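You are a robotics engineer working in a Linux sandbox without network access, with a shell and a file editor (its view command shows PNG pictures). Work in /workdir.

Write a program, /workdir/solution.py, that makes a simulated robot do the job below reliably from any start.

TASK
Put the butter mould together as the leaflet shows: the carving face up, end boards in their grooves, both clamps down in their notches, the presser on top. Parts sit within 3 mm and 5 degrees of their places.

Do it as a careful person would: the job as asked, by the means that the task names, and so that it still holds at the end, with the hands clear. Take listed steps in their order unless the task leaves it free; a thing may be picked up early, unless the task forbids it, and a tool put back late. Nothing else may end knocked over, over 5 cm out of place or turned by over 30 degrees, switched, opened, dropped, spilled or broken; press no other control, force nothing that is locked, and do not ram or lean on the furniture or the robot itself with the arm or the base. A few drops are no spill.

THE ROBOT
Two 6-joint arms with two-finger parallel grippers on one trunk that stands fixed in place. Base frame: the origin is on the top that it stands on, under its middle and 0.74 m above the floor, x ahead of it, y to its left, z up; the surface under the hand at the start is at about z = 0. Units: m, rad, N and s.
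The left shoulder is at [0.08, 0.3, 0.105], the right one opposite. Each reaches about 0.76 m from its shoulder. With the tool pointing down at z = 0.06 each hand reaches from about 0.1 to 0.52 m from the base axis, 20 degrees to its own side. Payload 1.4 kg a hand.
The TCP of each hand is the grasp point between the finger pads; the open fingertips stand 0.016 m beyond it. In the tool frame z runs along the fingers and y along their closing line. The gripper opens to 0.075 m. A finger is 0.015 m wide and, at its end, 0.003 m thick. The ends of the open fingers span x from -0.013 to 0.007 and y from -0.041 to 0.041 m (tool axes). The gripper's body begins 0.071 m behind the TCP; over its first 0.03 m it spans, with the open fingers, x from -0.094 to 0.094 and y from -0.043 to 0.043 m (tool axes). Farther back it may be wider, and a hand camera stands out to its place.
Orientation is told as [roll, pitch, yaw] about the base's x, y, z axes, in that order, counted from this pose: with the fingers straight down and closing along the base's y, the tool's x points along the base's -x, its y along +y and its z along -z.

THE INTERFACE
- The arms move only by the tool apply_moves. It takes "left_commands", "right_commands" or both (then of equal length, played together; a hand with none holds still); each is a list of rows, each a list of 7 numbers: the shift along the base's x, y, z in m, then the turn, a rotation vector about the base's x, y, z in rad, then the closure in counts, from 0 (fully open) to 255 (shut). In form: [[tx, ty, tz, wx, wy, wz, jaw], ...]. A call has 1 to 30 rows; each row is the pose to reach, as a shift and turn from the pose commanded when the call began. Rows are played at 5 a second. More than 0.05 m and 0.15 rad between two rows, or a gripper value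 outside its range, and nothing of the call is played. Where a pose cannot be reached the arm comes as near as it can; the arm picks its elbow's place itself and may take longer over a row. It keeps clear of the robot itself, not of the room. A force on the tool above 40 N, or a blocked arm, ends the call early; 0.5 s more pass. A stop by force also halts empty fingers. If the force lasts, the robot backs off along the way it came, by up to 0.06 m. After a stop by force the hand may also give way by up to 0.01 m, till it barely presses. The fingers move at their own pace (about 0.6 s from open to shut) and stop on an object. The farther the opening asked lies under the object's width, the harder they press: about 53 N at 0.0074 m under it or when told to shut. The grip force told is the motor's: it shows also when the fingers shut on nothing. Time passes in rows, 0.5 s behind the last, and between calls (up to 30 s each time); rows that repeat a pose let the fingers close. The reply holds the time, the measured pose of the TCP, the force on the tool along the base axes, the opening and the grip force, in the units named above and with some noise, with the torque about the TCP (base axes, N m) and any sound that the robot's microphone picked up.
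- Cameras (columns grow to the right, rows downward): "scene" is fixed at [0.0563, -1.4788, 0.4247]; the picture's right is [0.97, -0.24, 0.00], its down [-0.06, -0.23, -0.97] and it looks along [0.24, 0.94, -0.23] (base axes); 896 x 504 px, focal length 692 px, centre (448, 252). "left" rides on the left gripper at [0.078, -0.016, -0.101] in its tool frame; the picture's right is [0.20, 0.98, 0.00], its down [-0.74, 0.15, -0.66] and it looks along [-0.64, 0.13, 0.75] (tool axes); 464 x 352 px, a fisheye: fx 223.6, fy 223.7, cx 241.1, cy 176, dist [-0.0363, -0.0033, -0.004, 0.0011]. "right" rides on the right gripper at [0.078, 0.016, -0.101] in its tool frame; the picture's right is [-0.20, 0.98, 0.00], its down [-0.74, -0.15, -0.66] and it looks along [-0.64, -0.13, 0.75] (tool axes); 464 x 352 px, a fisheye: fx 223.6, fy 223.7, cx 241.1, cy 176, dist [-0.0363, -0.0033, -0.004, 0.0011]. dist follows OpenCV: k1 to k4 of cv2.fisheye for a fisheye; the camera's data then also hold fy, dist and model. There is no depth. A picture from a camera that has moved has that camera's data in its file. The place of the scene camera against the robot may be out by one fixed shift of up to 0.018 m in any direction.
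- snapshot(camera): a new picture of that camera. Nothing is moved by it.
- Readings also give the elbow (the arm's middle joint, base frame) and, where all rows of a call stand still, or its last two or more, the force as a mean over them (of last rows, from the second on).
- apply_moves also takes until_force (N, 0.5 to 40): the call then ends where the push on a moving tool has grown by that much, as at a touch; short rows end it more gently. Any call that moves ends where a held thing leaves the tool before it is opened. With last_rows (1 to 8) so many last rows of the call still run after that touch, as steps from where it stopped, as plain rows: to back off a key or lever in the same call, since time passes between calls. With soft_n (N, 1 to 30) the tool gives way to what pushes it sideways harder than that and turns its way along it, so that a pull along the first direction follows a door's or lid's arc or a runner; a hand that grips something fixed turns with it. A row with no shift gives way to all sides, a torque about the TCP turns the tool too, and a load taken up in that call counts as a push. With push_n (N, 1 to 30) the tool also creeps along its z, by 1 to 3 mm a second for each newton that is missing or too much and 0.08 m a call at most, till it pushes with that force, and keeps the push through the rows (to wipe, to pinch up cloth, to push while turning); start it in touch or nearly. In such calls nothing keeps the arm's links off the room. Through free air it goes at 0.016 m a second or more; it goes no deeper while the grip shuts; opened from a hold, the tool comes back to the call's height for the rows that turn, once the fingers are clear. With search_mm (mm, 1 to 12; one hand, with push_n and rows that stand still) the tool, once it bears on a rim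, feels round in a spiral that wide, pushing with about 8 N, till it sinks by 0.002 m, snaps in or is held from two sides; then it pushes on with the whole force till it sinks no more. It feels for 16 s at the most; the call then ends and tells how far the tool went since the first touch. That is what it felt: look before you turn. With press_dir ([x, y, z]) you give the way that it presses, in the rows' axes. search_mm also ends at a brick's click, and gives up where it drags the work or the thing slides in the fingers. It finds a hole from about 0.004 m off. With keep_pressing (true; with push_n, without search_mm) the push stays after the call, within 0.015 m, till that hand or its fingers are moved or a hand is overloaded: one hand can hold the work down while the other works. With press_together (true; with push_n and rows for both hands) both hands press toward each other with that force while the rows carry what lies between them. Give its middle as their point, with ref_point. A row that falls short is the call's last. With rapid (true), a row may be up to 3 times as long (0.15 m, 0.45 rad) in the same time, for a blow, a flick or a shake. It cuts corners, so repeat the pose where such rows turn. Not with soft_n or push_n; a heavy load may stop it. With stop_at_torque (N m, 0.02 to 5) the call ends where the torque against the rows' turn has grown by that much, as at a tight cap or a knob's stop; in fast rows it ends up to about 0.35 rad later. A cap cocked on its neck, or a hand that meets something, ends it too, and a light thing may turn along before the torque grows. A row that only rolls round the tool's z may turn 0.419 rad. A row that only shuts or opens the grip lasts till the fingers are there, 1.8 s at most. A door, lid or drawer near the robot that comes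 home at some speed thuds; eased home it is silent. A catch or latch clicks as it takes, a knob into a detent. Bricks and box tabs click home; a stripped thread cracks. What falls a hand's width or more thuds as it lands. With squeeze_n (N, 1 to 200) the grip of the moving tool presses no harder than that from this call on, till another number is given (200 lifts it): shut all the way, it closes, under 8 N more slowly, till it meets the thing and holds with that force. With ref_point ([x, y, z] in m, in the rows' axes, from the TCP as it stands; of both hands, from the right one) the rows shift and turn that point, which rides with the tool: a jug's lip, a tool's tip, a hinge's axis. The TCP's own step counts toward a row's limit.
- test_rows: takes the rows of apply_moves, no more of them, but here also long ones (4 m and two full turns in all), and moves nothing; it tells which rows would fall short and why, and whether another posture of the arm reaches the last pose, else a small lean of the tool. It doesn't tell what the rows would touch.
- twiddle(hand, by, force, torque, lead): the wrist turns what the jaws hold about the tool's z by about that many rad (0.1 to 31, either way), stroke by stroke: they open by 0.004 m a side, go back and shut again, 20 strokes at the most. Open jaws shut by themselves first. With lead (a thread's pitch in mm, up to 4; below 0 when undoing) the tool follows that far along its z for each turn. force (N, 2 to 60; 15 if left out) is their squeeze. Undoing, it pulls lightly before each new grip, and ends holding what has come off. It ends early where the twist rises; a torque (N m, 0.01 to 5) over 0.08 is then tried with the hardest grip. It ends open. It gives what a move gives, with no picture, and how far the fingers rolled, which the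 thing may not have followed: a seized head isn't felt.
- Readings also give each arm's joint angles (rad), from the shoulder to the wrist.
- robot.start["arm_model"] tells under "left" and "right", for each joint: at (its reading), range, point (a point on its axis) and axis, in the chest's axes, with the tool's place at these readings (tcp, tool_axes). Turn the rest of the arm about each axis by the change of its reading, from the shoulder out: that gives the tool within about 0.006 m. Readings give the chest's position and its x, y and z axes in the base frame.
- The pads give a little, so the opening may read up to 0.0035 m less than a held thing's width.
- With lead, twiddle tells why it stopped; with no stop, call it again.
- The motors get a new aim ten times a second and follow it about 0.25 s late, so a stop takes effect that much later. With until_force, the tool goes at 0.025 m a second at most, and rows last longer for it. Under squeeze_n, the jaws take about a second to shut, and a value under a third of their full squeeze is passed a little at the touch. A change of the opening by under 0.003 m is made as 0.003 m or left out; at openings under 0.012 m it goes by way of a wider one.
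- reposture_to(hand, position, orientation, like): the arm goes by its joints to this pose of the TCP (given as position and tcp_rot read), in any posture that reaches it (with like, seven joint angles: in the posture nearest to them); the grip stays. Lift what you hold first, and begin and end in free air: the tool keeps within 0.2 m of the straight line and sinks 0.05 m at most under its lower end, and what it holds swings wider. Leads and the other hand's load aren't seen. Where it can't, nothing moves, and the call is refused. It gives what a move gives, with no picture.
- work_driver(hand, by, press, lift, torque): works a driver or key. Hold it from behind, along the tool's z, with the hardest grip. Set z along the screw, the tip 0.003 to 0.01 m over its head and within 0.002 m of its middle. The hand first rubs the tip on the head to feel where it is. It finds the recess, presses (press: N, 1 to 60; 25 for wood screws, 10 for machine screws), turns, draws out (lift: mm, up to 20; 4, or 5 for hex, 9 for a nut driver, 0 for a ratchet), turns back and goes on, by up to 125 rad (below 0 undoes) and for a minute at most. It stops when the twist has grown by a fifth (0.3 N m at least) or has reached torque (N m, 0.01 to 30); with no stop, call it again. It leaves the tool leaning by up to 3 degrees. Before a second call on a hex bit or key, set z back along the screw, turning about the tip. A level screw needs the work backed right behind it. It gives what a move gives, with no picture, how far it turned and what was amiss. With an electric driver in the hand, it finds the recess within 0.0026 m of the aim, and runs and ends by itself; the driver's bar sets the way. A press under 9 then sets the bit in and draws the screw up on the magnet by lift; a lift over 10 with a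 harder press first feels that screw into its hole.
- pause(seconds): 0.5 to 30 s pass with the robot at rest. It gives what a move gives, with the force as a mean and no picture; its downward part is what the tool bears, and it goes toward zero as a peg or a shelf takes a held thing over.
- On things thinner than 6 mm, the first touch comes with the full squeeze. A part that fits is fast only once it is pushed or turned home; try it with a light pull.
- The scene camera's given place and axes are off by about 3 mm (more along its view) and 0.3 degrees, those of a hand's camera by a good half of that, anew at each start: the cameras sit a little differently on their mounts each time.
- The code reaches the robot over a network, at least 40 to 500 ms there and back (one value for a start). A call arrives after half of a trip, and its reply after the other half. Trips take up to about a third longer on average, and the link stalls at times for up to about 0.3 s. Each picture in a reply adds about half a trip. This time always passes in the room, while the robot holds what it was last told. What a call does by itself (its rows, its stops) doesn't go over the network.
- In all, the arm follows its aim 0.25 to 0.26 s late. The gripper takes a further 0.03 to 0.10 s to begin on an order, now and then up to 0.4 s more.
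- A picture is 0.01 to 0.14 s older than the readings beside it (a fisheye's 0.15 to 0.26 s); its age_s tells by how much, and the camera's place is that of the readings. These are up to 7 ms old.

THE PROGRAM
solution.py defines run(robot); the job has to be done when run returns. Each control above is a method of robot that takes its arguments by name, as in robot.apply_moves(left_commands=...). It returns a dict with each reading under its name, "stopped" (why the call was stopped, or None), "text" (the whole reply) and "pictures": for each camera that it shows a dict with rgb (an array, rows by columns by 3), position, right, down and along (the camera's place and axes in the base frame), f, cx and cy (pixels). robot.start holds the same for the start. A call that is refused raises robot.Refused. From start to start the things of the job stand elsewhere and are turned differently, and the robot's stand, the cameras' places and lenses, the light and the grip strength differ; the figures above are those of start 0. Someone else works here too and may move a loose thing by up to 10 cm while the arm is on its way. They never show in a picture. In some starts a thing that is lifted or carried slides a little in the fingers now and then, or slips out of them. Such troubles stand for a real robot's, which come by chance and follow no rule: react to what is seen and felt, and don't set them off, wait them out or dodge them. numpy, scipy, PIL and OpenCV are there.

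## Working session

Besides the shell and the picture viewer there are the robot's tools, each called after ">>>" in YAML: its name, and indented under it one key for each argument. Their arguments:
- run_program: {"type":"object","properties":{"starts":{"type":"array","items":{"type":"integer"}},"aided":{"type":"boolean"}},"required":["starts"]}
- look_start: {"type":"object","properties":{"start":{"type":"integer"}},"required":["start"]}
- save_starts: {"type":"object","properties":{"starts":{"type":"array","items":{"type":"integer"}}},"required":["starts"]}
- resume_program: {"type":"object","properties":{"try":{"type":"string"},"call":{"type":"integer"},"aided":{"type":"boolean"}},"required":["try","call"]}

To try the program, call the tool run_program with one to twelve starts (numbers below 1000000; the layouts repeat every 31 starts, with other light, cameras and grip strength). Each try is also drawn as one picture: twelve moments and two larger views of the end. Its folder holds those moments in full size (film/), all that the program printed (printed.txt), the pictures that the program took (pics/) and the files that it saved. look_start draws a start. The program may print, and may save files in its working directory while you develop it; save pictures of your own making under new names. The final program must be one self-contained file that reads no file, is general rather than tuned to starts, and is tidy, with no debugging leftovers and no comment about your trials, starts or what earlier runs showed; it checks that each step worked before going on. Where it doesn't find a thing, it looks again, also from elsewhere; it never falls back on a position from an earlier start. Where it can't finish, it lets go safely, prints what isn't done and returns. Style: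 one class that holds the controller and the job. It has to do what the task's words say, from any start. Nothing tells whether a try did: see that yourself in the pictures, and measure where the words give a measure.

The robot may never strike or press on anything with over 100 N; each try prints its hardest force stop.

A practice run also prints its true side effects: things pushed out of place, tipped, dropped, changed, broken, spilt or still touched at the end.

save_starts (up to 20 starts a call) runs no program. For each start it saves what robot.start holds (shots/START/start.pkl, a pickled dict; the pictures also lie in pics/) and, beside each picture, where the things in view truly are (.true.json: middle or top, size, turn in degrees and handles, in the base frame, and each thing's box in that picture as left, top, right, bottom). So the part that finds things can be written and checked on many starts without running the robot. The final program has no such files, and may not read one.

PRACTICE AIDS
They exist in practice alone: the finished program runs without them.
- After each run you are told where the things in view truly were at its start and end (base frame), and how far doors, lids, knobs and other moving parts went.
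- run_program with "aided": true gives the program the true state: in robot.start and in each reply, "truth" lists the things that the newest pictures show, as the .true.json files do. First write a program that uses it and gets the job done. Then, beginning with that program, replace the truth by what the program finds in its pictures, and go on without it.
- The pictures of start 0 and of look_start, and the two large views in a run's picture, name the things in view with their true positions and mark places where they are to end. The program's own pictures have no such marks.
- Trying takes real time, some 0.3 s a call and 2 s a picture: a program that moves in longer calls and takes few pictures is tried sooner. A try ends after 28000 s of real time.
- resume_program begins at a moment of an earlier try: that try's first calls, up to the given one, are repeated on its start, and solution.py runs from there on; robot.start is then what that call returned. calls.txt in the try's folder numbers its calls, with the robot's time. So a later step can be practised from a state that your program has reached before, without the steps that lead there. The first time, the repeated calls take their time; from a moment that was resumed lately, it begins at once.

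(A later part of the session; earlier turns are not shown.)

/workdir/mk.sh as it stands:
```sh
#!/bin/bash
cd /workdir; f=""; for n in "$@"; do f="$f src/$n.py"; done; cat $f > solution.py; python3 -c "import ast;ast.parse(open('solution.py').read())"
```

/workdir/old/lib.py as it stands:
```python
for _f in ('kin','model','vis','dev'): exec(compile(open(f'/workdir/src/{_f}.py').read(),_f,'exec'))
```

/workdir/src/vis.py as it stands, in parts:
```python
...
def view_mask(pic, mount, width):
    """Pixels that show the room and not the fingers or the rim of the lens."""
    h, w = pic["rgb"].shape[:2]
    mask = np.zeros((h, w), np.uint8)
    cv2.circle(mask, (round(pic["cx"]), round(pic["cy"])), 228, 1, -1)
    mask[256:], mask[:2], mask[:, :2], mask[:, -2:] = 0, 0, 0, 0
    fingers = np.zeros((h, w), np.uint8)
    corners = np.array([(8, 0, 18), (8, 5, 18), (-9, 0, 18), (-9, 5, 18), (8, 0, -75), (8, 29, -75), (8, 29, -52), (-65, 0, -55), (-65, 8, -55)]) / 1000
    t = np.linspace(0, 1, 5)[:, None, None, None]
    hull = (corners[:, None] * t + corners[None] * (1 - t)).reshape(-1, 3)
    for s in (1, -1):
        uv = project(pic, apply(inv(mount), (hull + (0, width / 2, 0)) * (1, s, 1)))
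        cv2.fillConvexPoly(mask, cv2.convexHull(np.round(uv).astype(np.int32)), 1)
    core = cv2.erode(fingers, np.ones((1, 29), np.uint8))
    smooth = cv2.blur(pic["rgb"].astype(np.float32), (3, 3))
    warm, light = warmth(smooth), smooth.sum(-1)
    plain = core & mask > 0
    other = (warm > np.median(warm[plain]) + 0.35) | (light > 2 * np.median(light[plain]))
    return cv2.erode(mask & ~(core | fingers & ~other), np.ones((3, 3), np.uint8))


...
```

```bash
cd /workdir && cat src/ctl.py
```

```text
def hand_balls(hand, width):
    """Balls (x, y, z, radius) that cover a gripper, in its tool frame."""
    t = np.linspace(0, 1, 8)[:, None]
    ribs = (((6, 0, 16), (6, 0, -65)), ((6, 3, 16), (6, 27, -65)), ((-9, 1.5, 16), (-55, 3, -42)))
    finger = np.concatenate([np.array(a) * (1 - t) + np.array(b) * t for a, b in ribs]) + (0, width * 500, 0)
    fingers = np.pad(np.concatenate([finger, finger * (1, -1, 1)]), ((0, 0), (0, 1)))
    body = [(x, y, -92, 26) for x in (-68, -20) for y in (-22, 22)]
    body += [(30, 0, -100, 25), (72, -16 * SIGN[hand], -108, 30), (-44, 0, -130, 48), (-44, 0, -180, 48)]
    return np.concatenate([fingers, body]) / 1000


def box_gaps(points, T, boxes):
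    """Distances from points to the nearest of some boxes in the frame T; below zero inside one."""
    out = np.abs(apply(inv(T), points)[..., None, :] - boxes.mean(-1)) - (boxes[..., 1] - boxes[..., 0]) / 2
    return (norm(np.maximum(out, 0)) + np.minimum(out.max(-1), 0)).min(-1)


def between(A, B, count):
    """Poses on the straight way from A (left out) to B."""
    t = np.arange(1, count + 1)[:, None] / count
    T = pose(turn=t * untwist(B @ inv(A))[3:]) @ A
    T[:, :3, 3] = A[:3, 3] * (1 - t) + B[:3, 3] * t
    return T


def apart(A, B, points):
    """How far the farthest of some points moves from pose A to pose B."""
    return norm(apply(A, points) - apply(B, points)).max(-1)


class ButterMould:
    """The controller of both arms and the job itself. A step that goes wrong raises RuntimeError."""

    def __init__(self, robot):
        self.robot = robot
        self.rng = np.random.default_rng(0)
        self.things = []
        self.arms = {}
        for hand in SIGN:
            q, lens = read_joints(robot.start, hand), robot.start["pictures"][hand]
            self.arms[hand] = SimpleNamespace(
                q=q, goal=q, aim=forward(hand, q)[-1], bias=np.zeros(6), jaw=0, width=robot.start[hand + "_width"], held=None, lens=lens,
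                mount=inv(forward(hand, q)[-1]) @ camera_pose(lens), errors=np.zeros(len(ARM_ERRORS)), fix=np.eye(4))
        self.sightings = []
        self.stations = np.zeros((0, 3))
        self.doubt = np.diag(np.tile(ARM_ERRORS, 2) ** 2)

    # ---- the arms' true geometry

    def tool(self, hand, q=None):
        """The true pose of the tool for joint readings (the latest ones if none are given)."""
        arm = self.arms[hand]
        q = arm.q if q is None else q
        return arm.fix @ footing(hand, arm.errors) @ forward(hand, q + skew(q, arm.errors))[-1]

    def solve(self, hand, T):
        """The joint readings at which the tool is truly at T."""
        arm = self.arms[hand]
        q = true = joints(hand, inv(arm.fix @ footing(hand, arm.errors)) @ T)
        for _ in range(3):
            q = true - skew(q, arm.errors)
        return q

    def mount(self, hand):
        """The camera's true pose in the tool frame."""
        return self.arms[hand].mount @ twist(self.arms[hand].errors[16:])

    def misfits(self, hand, sightings, errors, stations):
        """Twists from the camera poses that were seen to those that arm errors and landmark stations predict."""
        q, seen, at = (np.array([getattr(s, key) for s in sightings]) for key in ("q", "camera", "station"))
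        errors, stations = errors[..., None, :], stations[..., at, :]
        camera = footing(hand, errors) @ forward(hand, q + skew(q, errors))[-1] @ self.arms[hand].mount @ twist(errors[..., 16:])
        return untwist(inv(pose(stations * (1, 1, 0), stations * (0, 0, 1)) @ seen) @ camera)

    def slopes(self, hand, sightings):
        """The misfits of one arm's sightings, and their derivatives by all arm errors and stations."""
        errors, n, step = self.arms[hand].errors, len(ARM_ERRORS), 1e-5
        by_arm = self.misfits(hand, sightings, errors + step * np.eye(n + 1, n, -1), self.stations)
        by_station = self.misfits(hand, sightings, errors, self.stations + step * np.eye(3)[:, None])
        J = np.zeros((len(sightings), 6, 2 * n + self.stations.size))
        first = n * list(SIGN).index(hand)
        J[:, :, first:first + n] = np.moveaxis(by_arm[1:] - by_arm[0], 0, -1) / step
        for i, s in enumerate(sightings):
            J[i, :, 2 * n + 3 * s.station:][:, :3] = (by_station[:, i] - by_arm[0, i]).T / step
        return by_arm[0], J

    def calibrate(self):
        """Fits the errors of both arms and the stations of the landmarks to all sightings."""
        n, before = len(ARM_ERRORS), self.stations.copy()
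        for _ in range(3):
            H = np.diag(np.r_[np.tile(ARM_ERRORS, 2) ** -2.0, np.ones(self.stations.size)])
            g = H @ np.concatenate([arm.errors for arm in self.arms.values()] + [np.zeros(self.stations.size)])
            for hand in SIGN:
                own = [s for s in self.sightings if s.hand == hand]
                if own:
                    misfit, J = self.slopes(hand, own)
                    weight = np.array([s.weight for s in own])
                    misfit, J = (weight @ misfit[..., None])[..., 0], weight @ J
                    trust = np.array([1.0 if s is self.sightings[-1] and _ == 0 else 1 / np.sqrt(1 + (m @ m) / 16) for s, m in zip(own, misfit)])
                    misfit, J = (misfit * trust[:, None]).ravel(), (J * trust[:, None, None]).reshape(-1, len(g))
                    H, g = H + J.T @ J, g + J.T @ misfit
            self.doubt = inv(H)
            step = -self.doubt @ g
            for k, arm in enumerate(self.arms.values()):
                arm.errors = arm.errors + step[k * n:(k + 1) * n]
            self.stations = self.stations + step[2 * n:].reshape(-1, 3)
        moves = {}
        for mark in self.things:
            if mark.station is not None:
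                (x0, y0, yaw0), (x, y, yaw) = before[mark.station], self.stations[mark.station]
                moves[id(mark)] = flat(x, y, 0, yaw) @ inv(flat(x0, y0, 0, yaw0))
        for thing in self.things:
            thing.T = moves.get(id(thing.home or thing), np.eye(4)) @ thing.T

    # ---- moving

    def note(self, reply):
        for hand, arm in self.arms.items():
            arm.q, arm.width = read_joints(reply, hand), reply[hand + "_width"]

    def take_over(self, hand):
        """Commands an arm to where it stands, so that its commanded pose is known."""
        aim = self.arms[hand].aim
        angles = Rotation.from_matrix((aim @ TOOL_DOWN)[:3, :3]).as_euler("xyz")
        self.note(self.robot.reposture_to(hand=hand, position=aim[:3, 3].tolist(), orientation=angles.tolist()))

    def play(self, hand, way, opening=None):
        """Sends the arm through joint readings, adding rows where a step would be too long."""
        arm = self.arms[hand]
        if opening is not None:
            arm.jaw = float(np.clip(255 * (1 - opening / FULL_OPEN), 0, 255))
        poses = []
        for q0, q1 in zip([joints(hand, arm.aim), *(np.array(way[:-1]).reshape(-1, 6) + arm.bias)], np.array(way) + arm.bias):
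            fine = forward(hand, np.linspace(q0, q1, 9))[-1]
            pace = max(norm(np.diff(fine[:, :3, 3], axis=0)).max() / 0.035, norm(untwist(inv(fine[:-1]) @ fine[1:])[:, 3:]).max() / 0.125)
            poses += list(forward(hand, np.linspace(q0, q1, int(8 * pace) + 2)[1:])[-1])
        poses = np.array(poses)
        arm.goal = way[-1]
        while len(poses):
            turns = untwist(poses[:30] @ inv(arm.aim))[:, 3:]
            count = int(np.argmax(np.r_[norm(turns) > 1.7, True]))
            rows = np.c_[poses[:count, :3, 3] - arm.aim[:3, 3], turns[:count], [arm.jaw] * count]
            reply = self.robot.apply_moves(**{hand + "_commands": rows.tolist()})
            self.note(reply)
            arm.aim, poses = poses[count - 1], poses[count:]
            if reply["stopped"]:
                arm.aim, arm.goal = forward(hand, arm.q)[-1], arm.q
                raise RuntimeError(f"the {hand} arm was stopped: {reply['stopped']}")

    def line(self, hand, T, step=0.01):
        """Joint readings on the straight way from the tool's goal to T."""
        A = self.tool(hand, self.arms[hand].goal)
        return list(self.solve(hand, between(A, T, int(apart(A, T, 0.06 * np.eye(3)) / step) + 1)))

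    @staticmethod
    def shake(q, count=10, first=2.2, last=0.6):
        """A fading tremble about joint readings, which frees the joints from their friction."""
        return list(q + (np.linspace(first, last, count) * (-1) ** np.arange(count))[:, None] * FRICTION)

    def settle(self, hand, T, within=0.001, rounds=4):
        """Brings the tool to T in free air; returns how far it stays off."""
        arm = self.arms[hand]
        way, q = self.line(hand, T), self.solve(hand, T)
        for _ in range(rounds):
            self.play(hand, way + self.shake(q) + [q, q])
            off = apart(self.tool(hand), T, self.working_points(hand))
            arm.bias = np.clip(arm.bias + 0.5 * (q - arm.q), -0.03, 0.03)
            if off < within:
                break
            way = []
        return off

    def working_points(self, hand):
        """The points of the tool frame that have to be placed well: the underside of a held part, or the fingertips."""
        held = self.arms[hand].held
        if held is None:
            return np.array([(0, y, FINGERTIP) for y in (-0.02, 0.02)])
        return apply(self.in_hand(hand), SHAPES[held.kind]["corners"][::2])

    def in_hand(self, hand):
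        """The pose of the held part in the tool frame."""
        return self.mount(hand) @ self.arms[hand].held.T

    # ---- keeping clear

    def balls(self, hand, q, whole=True):
        """Centres and radii of balls that cover a hand, what it holds and, if whole, its forearm."""
        arm = self.arms[hand]
        balls = hand_balls(hand, arm.width)
        if arm.held is not None:
            balls = np.r_[balls, np.pad(apply(self.in_hand(hand), SHAPES[arm.held.kind]["skin"]), ((0, 0), (0, 1)))]
        frames = [arm.fix @ footing(hand, arm.errors) @ F for F in forward(hand, q + skew(q, arm.errors))]
        centres, radii = apply(frames[-1], balls[:, :3]), balls[:, 3]
        if whole:
            t = np.linspace(0, 1, 5)[:, None]
            links = [frames[k][..., None, :3, 3] * t + frames[k + 1][..., None, :3, 3] * (1 - t) for k in (1, 2)]
            centres, radii = np.concatenate([centres] + links, -2), np.r_[radii, [0.048] * 10]
        return centres, radii

    def standing(self):
        """The things that no hand holds."""
        return [t for t in self.things if all(t is not arm.held for arm in self.arms.values())]

    def obstacles(self, without=()):
        """Frames and boxes of all that stands on the table."""
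        found = [(np.eye(4), FIXTURES)]
        found += [(t.T, SHAPES[t.kind]["boxes"]) for t in self.standing() if all(t is not w for w in without)]
        return found + [(t.T, BESIDE_TRAY) for t in self.things if t.kind == "tray"]

    def gaps(self, hand, q):
        """The clearance of an arm at each of some joint readings."""
        centres, radii = self.balls(hand, q)
        own = slice(0, -10)
        gap = np.full(len(q), 0.05)
        for T, boxes in self.obstacles():
            bounds = np.stack([boxes[..., 0].min(0), boxes[..., 1].max(0)], -1)[None]
            near = box_gaps(centres[:, own], T, bounds) - radii[own] < 0.05
            close = np.full(near.shape, 0.05)
            close[near] = box_gaps(centres[:, own][near], T, boxes) - np.broadcast_to(radii[own], near.shape)[near]
            gap = np.minimum(gap, close.min(1))
        others, sizes = self.balls(OTHER[hand], self.arms[OTHER[hand]].q)
        big = radii > 0
        mine = slice(None) if norm(centres[:, 0, None] - others).min() < 0.25 else big
        return np.minimum(gap, (norm(centres[:, mine, None] - others[::-2]) - radii[mine, None] - sizes[::-2]).min((1, 2)) - 0.01)

    def travel(self, hand, goal):
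        """Moves an arm to joint readings by a way that is clear, over two waypoints if need be."""
        start, room = self.arms[hand].goal, 0.02 if self.arms[hand].held is None else 0.03
        reach = np.array([0.35, 0.35, 0.3, 0.25, 0.2, 0.12])
        ends = self.gaps(hand, np.array([start, goal]))
        known = {}

        def clear(i, j):
            if (i, j) not in known:
                q = np.linspace(nodes[i], nodes[j], int(norm((nodes[i] - nodes[j]) * reach) / 0.012) + 2)
                asked = np.minimum(room, (ends[:, None] - 0.002 + 0.15 * norm((q - nodes[:2, None]) * reach)).min(0))
                known[i, j] = (self.gaps(hand, q) >= asked).all()
            return known[i, j]

        nodes = np.array([start, goal])
        if clear(0, 1):
            return self.play(hand, [goal, goal])
        for spread in (0.15, 0.3, 0.5):
            t = self.rng.uniform(-0.3, 1.3, (600, 1)).clip(0, 1)
            q = start * (1 - t) + goal * t + spread * self.rng.normal(size=(600, 6)) * (0.4, 1, 1, 1, 0.4, 0.2)
            q = q[margin(q) > 0.05]
            q = q[self.gaps(hand, q) > room + 0.005][:100]
            nodes, known = np.r_[nodes[:2], q], {}
            length = norm((nodes[:, None] - nodes) * reach)
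            total = length[0, 2:, None] + length[2:, 2:] + length[2:, 1]
            for i, j in np.transpose(np.unravel_index(np.argsort(total, None), total.shape)) + 2:
                if len(known) < 400 and clear(0, i) and clear(j, 1) and clear(i, j):
                    return self.play(hand, [nodes[i], nodes[j], goal, goal])
        raise RuntimeError(f"no clear way for the {hand} arm")

    def park(self, hand):
        """Draws a hand back, high and to its own side."""
        rest = np.array([0.6 * SIGN[hand], -0.5, 1.9, 1.1, np.pi / 2, 0.0])
        if np.abs(self.arms[hand].goal - rest).max() > 0.01:
            self.travel(hand, rest)

    # ---- seeing

    def add(self, kind, T, home=None, slack=LOOSE):
        thing = SimpleNamespace(kind=kind, T=T, home=home, slack=slack, station=None, touched=True, seated=False)
        self.things.append(thing)
        return thing

    def snap(self, hand):
        """A picture of a hand's camera, with what is needed to measure in it."""
        arm = self.arms[hand]
        pic = self.robot.snapshot(camera=hand)["pictures"][hand]
        return dict(hand=hand, q=arm.q, pic=pic, image=pic["rgb"].astype(np.float32), mask=view_mask(pic, self.mount(hand), arm.width))

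    def aim_view(self, view, mark=None):
        """Sets the first guess of a view's camera pose and its spread, against a landmark if one is given."""
        hand, arm = view["hand"], self.arms[view["hand"]]
        arm.fix = np.eye(4)
        C = self.tool(hand, view["q"]) @ self.mount(hand)
        spread = np.diag(np.r_[[0.001] * 3, [0.004] * 3] ** 2)
        known = mark is not None and mark.station is not None
        if len(self.stations):
            x, y, yaw = self.stations[mark.station if known else 0]
            sighting = SimpleNamespace(q=view["q"], camera=inv(flat(x, y, 0, yaw)) @ C, station=mark.station if known else 0)
            J = self.slopes(hand, [sighting])[1][0]
            J[:, 2 * len(ARM_ERRORS):] *= known
            spread += J @ self.doubt @ J.T
        else:
            spread += np.diag(np.r_[[0.015] * 3, [0.05] * 3] ** 2)
        if mark is not None and mark.touched:
            moved = freedom(*mark.slack, inv(C) @ mark.T)
            spread += moved @ moved.T
        view["C"], view["free"] = C, np.linalg.cholesky(spread)

    def measure(self, view, focus):
        """Fits a thing, its landmark and that one's parts, and a held part; keeps the result if the thing matches."""
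        hand, arm = view["hand"], self.arms[view["hand"]]
        mark = focus if focus.kind in LANDMARKS else focus.home
        self.aim_view(view, mark)
        things = self.standing() + [arm.held] * (arm.held is not None)
        bodies = []
        for t in things:
            fitted = t is focus or t is arm.held or (mark is not None and (t is mark or t.home is mark))
            bodies.append(dict(kind=t.kind, T=t.T, held=t is arm.held, hides=not fitted))
            if fitted and t is not mark:
                bodies[-1]["free"] = freedom(*t.slack)
        result = fit(view, bodies)
        if arm.held is not None and result is not None:
            pads = inv(self.in_hand(hand))
            bodies[-1]["free"] = freedom(*SLID, pose(pads[:3, 3]))
            slid = fit(view, bodies, 200, 6)
            if slid and slid["score"] > result["score"] + 1 and apart(slid["T"][-1], arm.held.T, SHAPES[arm.held.kind]["corners"]) > 0.002:
                self.trace(f"slid {untwist(inv(arm.held.T) @ slid['T'][-1]) * np.r_[[1000] * 3, [57.3] * 3]} {slid['score'] - result['score']:.1f}")
                result = slid
        self.saw(view, things, result)
        if result is None:
            return False
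        good = {id(t): (result["cover"][i] > 6 and result["match"][i] > 0.55) for i, t in enumerate(things)}
        for t, match, cover in zip(things, result["match"], result["cover"]):
            t.match, t.cover = match, cover
        if not good[id(focus)]:
            return False
        for t, T in zip(things, result["T"]):
            if good[id(t)]:
                t.T = T
        C = result["C"]
        if mark is not None and good[id(mark)]:
            if mark.touched or norm(result["u"][:6]) > 5:
                mark.station, mark.touched = len(self.stations), False
                self.stations = np.r_[self.stations, [(*mark.T[:2, 3], yaw_of(mark.T))]]
            floor = freedom([0.0003] * 3, [0.1] * 3, inv(self.mount(hand)))
            spread = 4 * view["free"] @ result["cov"][:6, :6] @ view["free"].T + floor @ floor.T
            seen = inv(mark.T) @ C
            self.sightings.append(SimpleNamespace(hand=hand, q=view["q"], camera=seen, station=mark.station, weight=inv(np.linalg.cholesky(spread))))
            self.calibrate()
            C = mark.T @ seen
        arm.fix = C @ inv(self.tool(hand, view["q"]) @ self.mount(hand))
        return True

    def saw(self, view, things, result):
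        pass

    def viewpoint(self, hand, points, unlike=()):
        """Joint readings, high over the table, from which the camera sees some points best."""
        arm = self.arms[hand]
        q = self.rng.uniform((-1.4, -0.8, 0.9, 0.3, 0.6, -1.9), (1.4, 0.9, 2.6, 1.35, 2.54, 1.9), (60000, 6))
        T = self.tool(hand, q)
        C = T @ self.mount(hand)
        fit_for = (T[:, 2, 3] > 0.2) & (np.abs(T[:, 0, 3] - 0.25) < 0.12) & (C[:, 2, 2] < -0.2)
        q, C = q[fit_for], C[fit_for]
        mask = view_mask(arm.lens, self.mount(hand), arm.width)
        local = apply(inv(C), points)
        uv = np.round(project(arm.lens, local)).astype(int).clip(0, np.array(mask.shape[::-1]) - 1)
        grain = norm(local) ** 2 / C[:, 2, 3, None] / arm.lens["f"]
        score = (mask[uv[..., 1], uv[..., 0]] * np.minimum(1, 0.0015 / grain)).mean(1) - 0.02 * np.abs(q - arm.q).max(1)
        for earlier in unlike:
            score -= 0.3 * np.exp(-(norm(C[:, :3, 3] - earlier[:3, 3]) / 0.1) ** 2)
        best = np.argsort(-score)[:100]
        return q[best[np.argmax(self.gaps(hand, q[best]) > 0.03)]]
```

```bash
cd /workdir && cat src/job.py src/dev.py src/exp5.py; cat lib.py show.py t1.py
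```

```text
    # ---- choosing grips

    def kind(self, kind):
        return [t for t in self.things if t.kind == kind]

    @staticmethod
    def top_grips(kind):
        """Tool poses in a part's frame that hold it from above across its thickness, and what speaks against each."""
        part = PARTS[kind]
        yaws = np.radians(np.arange(0, 360, 30) if kind == "presser" else (0, 180))
        shifts = dict(plate=(0, -0.015, 0.015, -0.03, 0.03), side=(0, -0.025, 0.025), clamp=(0, -0.015, 0.015)).get(kind, (0,))
        yaw, tilt, shift = np.array(list(product(yaws, np.radians(np.arange(-30, 41, 5)), shifts))).T
        zero = np.zeros(len(yaw))
        grips = pose(np.c_[shift, zero, zero + part.top - part.depth], np.c_[zero, zero, yaw]) @ pose(turn=np.c_[zero, -tilt, zero])
        grips = grips @ TOOL_DOWN @ pose((0, 0, -FINGERTIP))
        body = hand_balls("left", part.width)[-8:]
        free = (box_gaps(apply(grips, body[:, :3]), np.eye(4), SHAPES[kind]["boxes"]) - body[:, 3]).min(1) > 0.005
        return grips[free], (0.15 * np.abs(tilt) + 2.5 * np.abs(shift))[free]

    def reach(self, hand, T, rise):
        """The joint margin of an arm at tool poses and some way above them."""
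        return np.minimum(margin(self.solve(hand, T)), margin(self.solve(hand, raised(T, rise))))

    def room(self, hand, T, opening, without=()):
        """The clearance of an empty gripper at tool poses and on its way down to them."""
        balls = hand_balls(hand, opening)
        centres = apply(T, balls[:, :3])
        return np.min([(box_gaps(centres + (0, 0, up), frame, boxes) - balls[:, 3]).min(-1)
                       for frame, boxes in self.obstacles(without) for up in (0, 0.012)], 0)

    def choose(self, thing, seat):
        """The best way to bring a thing to a seat in the base's frame: its worth, the hand, the grip and the seat."""
        part, base = PARTS[thing.kind], self.kind("base")[0]
        grips, cost = self.top_grips(thing.kind)
        ways = []
        for hand in SIGN:
            take = np.minimum(self.reach(hand, thing.T @ grips, part.depth + 0.015), 0.25)
            tight = np.minimum(self.room(hand, thing.T @ grips, part.width + 0.008, [thing]) - 0.002, 0)
            for S in [seat] + [seat @ HALF_TURN] * (thing.kind != "side"):
                worth = np.minimum(take, self.reach(hand, base.T @ S @ grips, part.entry + 0.015)) - cost + 40 * tight
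                ways.append(SimpleNamespace(worth=worth.max(), hand=hand, grip=grips[worth.argmax()], seat=S, thing=thing))
        return max(ways, key=lambda way: way.worth)

    def best_spots(self):
        """Poses for the base, clear of other things, ranked by how well each part can be brought there."""
        base = self.kind("base")[0]
        x, y, yaw = np.array(list(product(np.arange(0.19, 0.32, 0.02), np.arange(-0.12, 0.2, 0.02), np.radians(np.arange(-90, 90, 15))))).T
        spots = pose(np.c_[x, y, 0 * x], np.c_[0 * x, 0 * x, yaw])
        spots = spots[self.base_room(spots) > 0.02]
        worths = []
        for kind, seats in STEPS:
            part, (grips, cost) = PARTS[kind], self.top_grips(kind)
            grips, cost = grips[cost < 0.1][::2], cost[cost < 0.1][::2]
            things = [t for t in self.kind(kind) if not t.seated]
            take = {hand: [np.minimum(self.reach(hand, t.T @ grips, part.depth + 0.015), 0.25) for t in things] for hand in SIGN}
            table = np.full((len(things), len(seats), len(spots)), -1.0)
            for (j, seat), hand in product(enumerate(seats), SIGN):
                if not things or np.max(take[hand]) < 0:
                    continue
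                for S in [seat] + [seat @ HALF_TURN] * (kind != "side"):
                    put = self.reach(hand, (spots @ S)[:, None] @ grips, part.entry + 0.015)
                    for i in range(len(things)):
                        table[i, j] = np.maximum(table[i, j], (np.minimum(take[hand][i], put) - cost).max(1))
            if len(things) == 2:
                worths += list(np.where(table[0, 0] + table[1, 1] > table[0, 1] + table[1, 0], table[[0, 1], [0, 1]], table[[0, 1], [1, 0]]))
            elif things:
                worths.append(table[0].max(0))
        worth = np.log(np.maximum(worths, -0.05) + 0.08).sum(0)
        return spots[np.argsort(-worth)]

    def base_room(self, T):
        """The clearance of the base, seen from above, if it lay at these poses."""
        base = self.kind("base")[0]
        rim = SHAPES["base"]["skin"]
        rim = apply(T, rim[rim[:, 2] < 0.001] + (0, 0, 0.006))
        near = [(frame, boxes) for frame, boxes in self.obstacles([base])[1:]] + [(np.eye(4), FIXTURES[1:])]
        return np.min([box_gaps(rim, frame, boxes).min(-1) for frame, boxes in near], 0)

    # ---- taking hold

    def look(self, hand, thing):
        if not self.measure(self.snap(hand), thing):
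            raise RuntimeError(f"the {thing.kind} is not where it was")

    def take(self, hand, thing, grip, opening):
        """Grips a thing where it is seen just before."""
        arm, part = self.arms[hand], PARTS[thing.kind]
        self.play(hand, [arm.goal], opening)
        self.travel(hand, self.solve(hand, raised(thing.T @ grip, part.depth + 0.015)))
        for _ in range(3):
            self.look(hand, thing)
            above = raised(thing.T @ grip, part.depth + 0.015)
            if apart(self.tool(hand), above, self.working_points(hand)) < 0.012:
                break
            self.travel(hand, self.solve(hand, above))
        T = thing.T @ grip
        q = self.solve(hand, T)
        way = self.line(hand, raised(T, part.depth + 0.004)) + self.shake(self.solve(hand, raised(T, part.depth + 0.004)), 6, 2, 1)
        down = self.solve(hand, between(raised(T, part.depth + 0.004), T, 6))
        self.play(hand, way + list(down + FRICTION * 1.2 * (-1) ** np.arange(6)[:, None]) + self.shake(q, 6, 1.6) + [q])
        self.trace("at grip", hand, T)
        if norm((self.tool(hand) - T)[:3, 3]) > 0.005:
            self.play(hand, self.line(hand, above))
            raise RuntimeError(f"the fingers met something on their way to the {thing.kind}")
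        self.play(hand, [q] * 4, 0)
        self.trace("gripped", hand, T)
        if abs(arm.width - part.width + 0.001) > 0.004:
            self.play(hand, [q] * 2, opening)
            self.play(hand, self.line(hand, above))
            raise RuntimeError(f"the fingers did not close on the {thing.kind}")
        held = inv(self.tool(hand)) @ thing.T
        held[1, 3] -= (held @ grip)[1, 3]
        if thing.home is not None:
            thing.home.touched = True
        thing.T, thing.home, thing.slack, thing.seated, arm.held = inv(self.mount(hand)) @ held, None, IN_HAND, False, thing

    def let_go(self, hand, home, slack):
        """Opens the hand and draws it up and away from the part."""
        arm = self.arms[hand]
        thing, part = arm.held, PARTS[arm.held.kind]
        thing.T, thing.home, thing.slack, thing.touched = self.tool(hand) @ self.in_hand(hand), home, slack, True
        arm.held, arm.bias, T = None, np.zeros(6), self.tool(hand)
        self.play(hand, [arm.q] * 3, part.leave)
        self.play(hand, self.line(hand, raised(T, part.depth + 0.018)) + [self.solve(hand, raised(T, part.depth + 0.018))])

    # ---- the steps

    def bring_base(self):
        """Slides the base, with the fingertips in its slots, to where both hands can work on it."""
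        base = self.kind("base")[0]
        grips, cost = self.top_grips("base")
        here = self.base_room(base.T)
        ways = []
        for rank, spot in enumerate(self.best_spots()[:40]):
            for goal, detour in product((spot, spot @ HALF_TURN), range(12)):
                if abs(untwist(inv(base.T) @ goal)[5]) > 2.2:
                    continue
                middle = between(base.T, goal, 2)[0]
                if detour:
                    middle = pose(self.rng.normal(size=3) * (0.03, 0.04, 0)) @ middle @ flat(0, 0, 0, self.rng.normal() * 0.4)
                path = np.r_[between(base.T, middle, 8), between(middle, goal, 8)]
                if self.base_room(path).min() > min(0.01, here - 0.001):
                    for hand in SIGN:
                        worth = np.minimum(margin(self.solve(hand, np.r_[base.T[None], path][:, None] @ grips)).min(0), 0.25) - cost
                        ways.append((worth.max() - 0.002 * rank, hand, grips[worth.argmax()], path))
                    break
            if ways and max(way[0] for way in ways) > 0.15:
                break
        if not ways:
            raise RuntimeError("there is no room to move the base")
        _, hand, grip, path = max(ways, key=lambda way: way[0])
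        self.trace(f"base to {untwist(path[-1])} with {hand} worth {_}")
        self.park(OTHER[hand])
        self.take(hand, base, grip, PARTS["base"].come)
        goal = self.solve(hand, path[-1] @ grip)
        self.play(hand, list(self.solve(hand, path @ grip)) + self.shake(goal, 6) + [goal])
        self.trace("slid", hand, path[-1] @ grip)
        self.let_go(hand, None, ((0.004, 0.004, 0), (0, 0, 2)))
        base.T = flat(*base.T[:2, 3], 0, yaw_of(base.T))
        self.look(hand, base)
        base.slack = FLAT

    def seat_pose(self, thing, seat):
        """Where a part is to go in the room; end boards and clamps go by where the sides truly stand."""
        base = self.kind("base")[0]
        if thing.kind in ("end", "clamp"):
            tops = []
            for side in self.kind("side"):
                S = inv(base.T) @ side.T
                tops.append(apply(S, [(seat[0, 3] * np.sign(S[0, 0]), 0, 0.068)])[0])
            across, middle = tops[0] - tops[1], np.mean(tops, 0)
            across = across * np.sign(across @ seat[:3, 0])
            seat = flat(middle[0], middle[1], seat[2, 3], np.arctan2(across[1], across[0]))
        return base.T @ seat

    def put(self, hand, seat):
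        """Lowers the held part into its seat."""
        arm, base = self.arms[hand], self.kind("base")[0]
        thing, part = arm.held, PARTS[arm.held.kind]

        def at(height, aside=0.0):
            return raised(self.seat_pose(thing, seat) @ pose((0, -aside, 0)), height) @ inv(self.in_hand(hand))

        def height():
            return (self.tool(hand) @ self.in_hand(hand) - self.seat_pose(thing, seat))[2, 3]

        def sink(start, end, rows, amplitude=1.4):
            q = self.solve(hand, between(at(start), at(end), rows))
            self.play(hand, list(q + FRICTION * amplitude * (-1) ** np.arange(rows)[:, None]) + self.shake(q[-1], 4, amplitude) + [q[-1]])
            self.trace(f"sunk to {end}", hand, at(0))

        aside = 0.005 * (thing.kind == "side")
        hover = self.solve(hand, np.array([at(part.entry + up + 3 * aside, aside) for up in (0.03, 0.025, 0.02, 0.015)]))
        self.travel(hand, hover[np.argmax(np.minimum(margin(hover), 0.06))])
        self.look(hand, base)
        if aside:
            self.play(hand, self.line(hand, at(part.entry + 0.008, aside), 0.005))
        for _ in range(6):
            off = self.settle(hand, at(part.entry + 0.004), 0.0008, 3)
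            self.look(hand, base)
            self.trace(f"hover {off * 1000:.1f}", hand, at(0))
            base.touched = True
            sink(part.entry + 0.004, max(part.entry - 0.007, -0.003), 14)
            if height() < part.entry - 0.003:
                break
            arm.bias *= 0.5
        else:
            raise RuntimeError(f"the {thing.kind} does not enter")
        for _ in range(4):
            sink(height(), -0.004, int(height() / 0.003) + 5)
            if height() < 0.0015:
                break
        else:
            raise RuntimeError(f"the {thing.kind} does not go home")
        self.let_go(hand, base, IN_SEAT)
        thing.T, thing.seated = self.seat_pose(thing, seat), True
        self.look(hand, thing)
        self.trace(f"seated {thing.kind} {untwist(inv(base.T @ seat) @ thing.T) * np.r_[[1000] * 3, [57.3] * 3]}")

    def assemble(self):
        for kind, seats in STEPS:
            seats = list(seats)
            while seats:
                things = [t for t in self.kind(kind) if not t.seated]
                table = [[self.choose(t, seat) for seat in seats] for t in things]
                n = len(seats)
                k = max(range(n), key=lambda k: min(table[i][(i + k) % n].worth for i in range(n)))
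                i = min(range(n), key=lambda i: norm(things[i].T[:2, 3] - (0.06, 0.3 * SIGN[table[i][(i + k) % n].hand])))
                way = table[i][(i + k) % n]
                self.trace(f"== {kind} {way.hand} worth {way.worth:.2f} grip {untwist(way.grip @ TOOL_DOWN)}")
                self.park(OTHER[way.hand])
                try:
                    self.take(way.hand, way.thing, way.grip, PARTS[kind].come)
                    self.play(way.hand, self.line(way.hand, raised(self.tool(way.hand, self.arms[way.hand].goal), 0.028), 0.007))
                    self.put(way.hand, way.seat)
                    seats.pop((i + k) % n)
                except RuntimeError as trouble:
                    self.recover(way.hand, way.thing, trouble)

    def trace(self, text, hand=None, T=None):
        pass


import pickle, json, time, traceback, os
np.set_printoptions(precision=2,suppress=True,linewidth=200)
KIND={'butter mould base':'base','grooved mould side':'side','mould end board':'end','mould clamp':'clamp','carved print plate':'plate','butter presser':'presser','mould side board':'rack','mould presser board':'tray'}
def truth_bodies(things):
    return [dict(kind=KIND[t['name']],T=flat(t['centre'][0],t['centre'][1],t['foot_top_z'][0],np.radians(t['yaw'])),tilt=t['tilt']) for t in things if t['name'] in KIND]
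def draw(view,res,k=2,crop=(0,260),text=''):
    im=cv2.resize(view['pic']['rgb'][...,::-1],None,fx=k,fy=k,interpolation=cv2.INTER_CUBIC)
    im=(255*(im/255.)**0.75).astype(np.uint8)
    cs,_=cv2.findContours(cv2.resize(view['mask'],None,fx=k,fy=k,interpolation=cv2.INTER_NEAREST),cv2.RETR_LIST,cv2.CHAIN_APPROX_NONE)
    cv2.drawContours(im,cs,-1,(255,128,128),1)
    if res:
        for uv,n in zip(res['edges']['uv'],res['near']):
            p=np.round(((uv[[1,3]]+.5)*k-.5)*16).astype(int)
            cv2.line(im,tuple(p[0]),tuple(p[1]),(0,255,0) if n>0.3 else (0,255,255) if n>0.12 else (0,0,255),1,cv2.LINE_AA,4)
    im=im[int(crop[0]*k):int(crop[1]*k)].copy()
    for j,t in enumerate(text.split('\n')): cv2.putText(im,t,(5,18+18*j),0,0.55,(255,255,255),1,cv2.LINE_AA)
    return im
def sheet(ims,name,cols=2):
    ims=list(ims)
    while len(ims)%cols: ims.append(ims[0]*0)
    cv2.imwrite(name,np.vstack([np.hstack(ims[r:r+cols]) for r in range(0,len(ims),cols)]))
def mm(T):
    t=untwist(T); return np.r_[t[:3]*1000,np.degrees(t[3:])]
LOG=[]
def log(*a):
    LOG.append(' '.join(str(x) for x in a))
class Counted:
    def __init__(s,robot): s.r=robot; s.n=0; s.start=robot.start; s.Refused=robot.Refused; s.last=robot.start; s.pics=0; s.t=0
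    def __getattr__(s,name):
        def call(**kw):
            s.n+=1
            if name=='snapshot': s.pics+=1
            r=getattr(s.r,name)(**kw)
            if 'truth' in r and name=='snapshot': s.truth=r['truth']
            if 't' in r: s.t=r['t']; s.last=r
            if r.get('stopped'): log('   STOP',s.n,r['stopped'],[r[h+'_position'] for h in SIGN])
            odd=[k for k in r if 'reach' in k or 'sound' in k or 'short' in k or 'hear' in k]
            if odd: log('   ODD',s.n,[(k,r[k]) for k in odd])
            return r
        return call
class Dev(ButterMould):
    def __init__(s,robot):
        super().__init__(Counted(robot)); s.record=[]; s.nview=0; s.views=[]
    def snap(s,hand):
        v=super().snap(hand); s.nview+=1; v['n']=s.nview; v['call']=s.robot.n; v['width']=s.arms[hand].width; v['mount']=s.mount(hand); v['mount0']=s.arms[hand].mount; v['truth']=getattr(s.robot,'truth',None)
        s.views.append({k:x for k,x in v.items() if k!='image'})
        return v
    def saw(s,view,things,result):
        txt='' if result is None else ' '.join(f"{t.kind}:{m:.2f}/{c:.0f}" for t,m,c in zip(things,result['match'],result['cover']) if c>0)
        log(f"  look {len(s.record)} pic {view['n']} call {view['call']} {view['hand']}",txt,'' if result is None else f"u {norm(result['u'][:6]):.1f} d {mm(inv(view['C'])@result['C'])}")
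        s.record.append(dict(view={k:v for k,v in view.items() if k!='image'},things=[(t.kind,t.T.copy(),t.slack,t is s.arms[view['hand']].held) for t in things],
            res=None if result is None else dict(edges=dict(uv=result['edges']['uv']),near=result['near'],C=result['C'],T=result['T']),text=txt))
    def trace(s,text,hand=None,T=None):
        if hand is None: return log(text,'@',s.robot.n)
        a=s.arms[hand]; G=s.in_hand(hand) if a.held is not None else np.eye(4)
        r=s.robot.last
        log(' ',text,'@',s.robot.n,mm(inv(T@G)@s.tool(hand)@G),'w',a.width,'F',r.get(hand+'_force'),'bias',np.degrees(a.bias),'grip',r.get(hand+'_grip_force'))
    def from_truth(s):
        tr=s.robot.start['truth']; B=truth_bodies(tr['things'] if isinstance(tr,dict) else tr)
        M={b['kind']:s.add(b['kind'],b['T'],None,FLAT) for b in B if b['kind'] in LANDMARKS}
        for b in B:
            k=b['kind']
            if k in('side','end'): s.add(k,b['T'],M['rack'],IN_HOLDER)
            if k=='clamp': s.add(k,b['T'],M['tray'],IN_HOLDER)
            if k in('plate','presser'): s.add(k,b['T'],M['tray'],((.002,.002,.005),(8,8,1.5)) if b['tilt'] else LOOSE)
        return M
    def finish(s):
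        log('calls',s.robot.n,'pics',s.robot.pics,'t',s.robot.t,'cpu',round(time.process_time()))
        for h,a in s.arms.items(): log(h,'foot',mm(twist(a.errors[:6])),'off',np.degrees(a.errors[6:12]),'sag',a.errors[12:16]*1000,'mount',mm(twist(a.errors[16:])))
        open('log.txt','w').write('\n'.join(LOG)+'\n'); pickle.dump(s.record,open('record.pkl','wb')); pickle.dump(s.views[:4],open('survey.pkl','wb'))
def reload_view(r):
    v=dict(r['view']); v['image']=v['pic']['rgb'].astype(np.float32); v['mask']=view_mask(v['pic'],v['mount'],v['width']); return v
def disc(x,y,r=0.2):
    return np.array([(x+a,y+b,0) for a in np.linspace(-r,r,7) for b in np.linspace(-r,r,7) if np.hypot(a,b)<1.1*r])
class Aided(Dev):
    troubles=0
    def recover(s,hand,thing,trouble):
        log('TROUBLE',trouble); s.troubles+=1; arm=s.arms[hand]
        if s.troubles>3: raise trouble
        if arm.held is not None:
            if arm.width>0.004: raise trouble
            thing.T=s.tool(hand)@s.in_hand(hand); thing.T[2,3]=0; arm.held=None; arm.bias*=0
        s.play(hand,[arm.goal],0.075)
        s.travel(hand,s.viewpoint(hand,disc(*thing.T[:2,3],0.15)))
        v=s.snap(hand); s.saw(v,[],None); tr=s.robot.truth; tr=tr['things'] if isinstance(tr,dict) else tr
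        for t in tr:
            k=KIND.get(t['name'])
            if k is None: continue
            b=truth_bodies([t])[0]; mine=min(s.kind(k),key=lambda m:norm(m.T[:2,3]-b['T'][:2,3]))
            if mine is thing or norm(mine.T[:2,3]-b['T'][:2,3])>0.025:
                log('   truly',t)
                if t['tilt']>20: raise trouble
                move=b['T']@inv(mine.T)
                for c in s.things:
                    if c.home is mine: c.T=move@c.T
                mine.T=b['T']; mine.touched=True; mine.slack=FLAT if k in LANDMARKS else ((.006,.006,.005),(8,8,3)) if t['tilt'] else ((.006,.006,.001),(1,1,3))
                s.measure(v,mine)
def run(robot):
    s=Aided(robot)
    try:
        M=s.from_truth()
        for hand in SIGN: s.take_over(hand)
        for hand,spots in (('left',[(0.37,0.55),(0.33,0.22)]),('right',[(0.33,-0.44),(0.28,-0.13)])):
            for xy in spots:
                s.travel(hand,s.viewpoint(hand,disc(*xy)))
                v=s.snap(hand)
                for m in sorted(M.values(),key=lambda m:norm(m.T[:2,3]-xy)):
                    if norm(m.T[:2,3]-xy)<0.33: s.measure(v,m)
            if hand=='left': s.park(hand)
        try: s.bring_base()
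        except RuntimeError as e:
            s.recover('right' if M['base'].T[1,3]<0.05 else 'left',M['base'],e); s.bring_base()
        s.assemble()
        for h in SIGN: s.park(h)
    except Exception: log(traceback.format_exc()[-600:]); print(traceback.format_exc().split('\n')[-2])
    s.finish()
for _f in ('kin','model','vis','ctl+job','dev'): exec(compile(''.join(open(f'/workdir/src/{_g}.py').read() for _g in _f.split('+')),f'/workdir/src/{_f}.py','exec'))
import sys,glob
exec(open('/workdir/lib.py').read())
d=sorted(glob.glob(f'/workdir/runs/{int(sys.argv[1].split('_')[0]):03d}_start{sys.argv[1].split('_')[1] if '_' in sys.argv[1] else '*'}'))[0]
R=pickle.load(open(d+'/record.pkl','rb'))
idx=[int(a) for a in sys.argv[2].split(',')] if len(sys.argv)>2 else range(len(R))
k=float(sys.argv[3]) if len(sys.argv)>3 else 2
k=int(k) if k==int(k) else k
sheet([draw(R[i]['view'],R[i]['res'],k,(0,270),f"{i} {R[i]['text']}") for i in idx],'/workdir/v/a.png',2 if k>1.4 else 3)
exec(open('lib.py').read())
R=pickle.load(open('runs/008_start1/record.pkl','rb'))
ims=[]
T0=[T for k,T,sl,h in R[12]['things'] if h][0]
for i in (12,13,14):
    r=R[i];v=reload_view(r)
    B=[dict(kind=k,T=T0 if h else T,held=h,hides=not(h or k in('base','plate'))) for k,T,sl,h in r['things']]
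    for b in B:
        if b['held']: b['free']=freedom(*SLID,pose((0,0,.05)))
        if b['kind']=='plate': b['free']=freedom(*IN_SEAT); b['T']=raised(b['T'],.002)
    t=time.time();res=fit(v,B,200,6)
    c=res['cov'][-6:,-6:];F=B[-1]['free']
    print(i,mm(inv(v['mount']@res['T'][-1])@TOOL_DOWN),res['match'][-1],np.sqrt(np.diag(F@c@F.T))*np.r_[[1000]*3,[57]*3],time.time()-t)
    ib=[b['kind'] for b in B].index('base'); print('   rel base',mm(inv(res['T'][ib])@res['C']@res['T'][-1]))
    ims.append(draw(v,res,3,(0,260))[:,400:1000])
sheet(ims,'v/a.png',3)
```

```bash
cd /workdir && sed -i 's/cv2.fillConvexPoly(mask, cv2.convexHull(np.round(uv).astype(np.int32)), 1)/cv2.fillConvexPoly(fingers, cv2.convexHull(np.round(uv).astype(np.int32)), 1)/; s/plain = core & mask > 0/plain = (core \& mask) > 0/' src/vis.py && python3 t1.py && ./mk.sh kin model vis ctl job dev exp5
```

```text
12 [ 0.55 -1.37 66.03 -0.43  1.89  0.04] 0.9260179616687076 [0.8  0.2  0.76 0.19 0.65 0.14] 0.48439788818359375
   rel base [  8.7  -38.05  43.6    0.88  -1.74  -0.71]
13 [-0.12 -1.7  65.37 -0.49  0.63  0.04] 0.9579838068970101 [0.82 0.2  0.78 0.19 0.65 0.15] 0.4443330764770508
   rel base [  0.62 -36.34  23.78  -1.99   0.68   0.01]
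14 [-0.05 -1.7  65.5  -0.1   1.39  0.07] 0.953865075558626 [0.76 0.56 0.74 0.46 0.62 0.15] 0.43595242500305176
   rel base [ -1.04 -34.77  13.5   -0.49   0.67   0.13]
```

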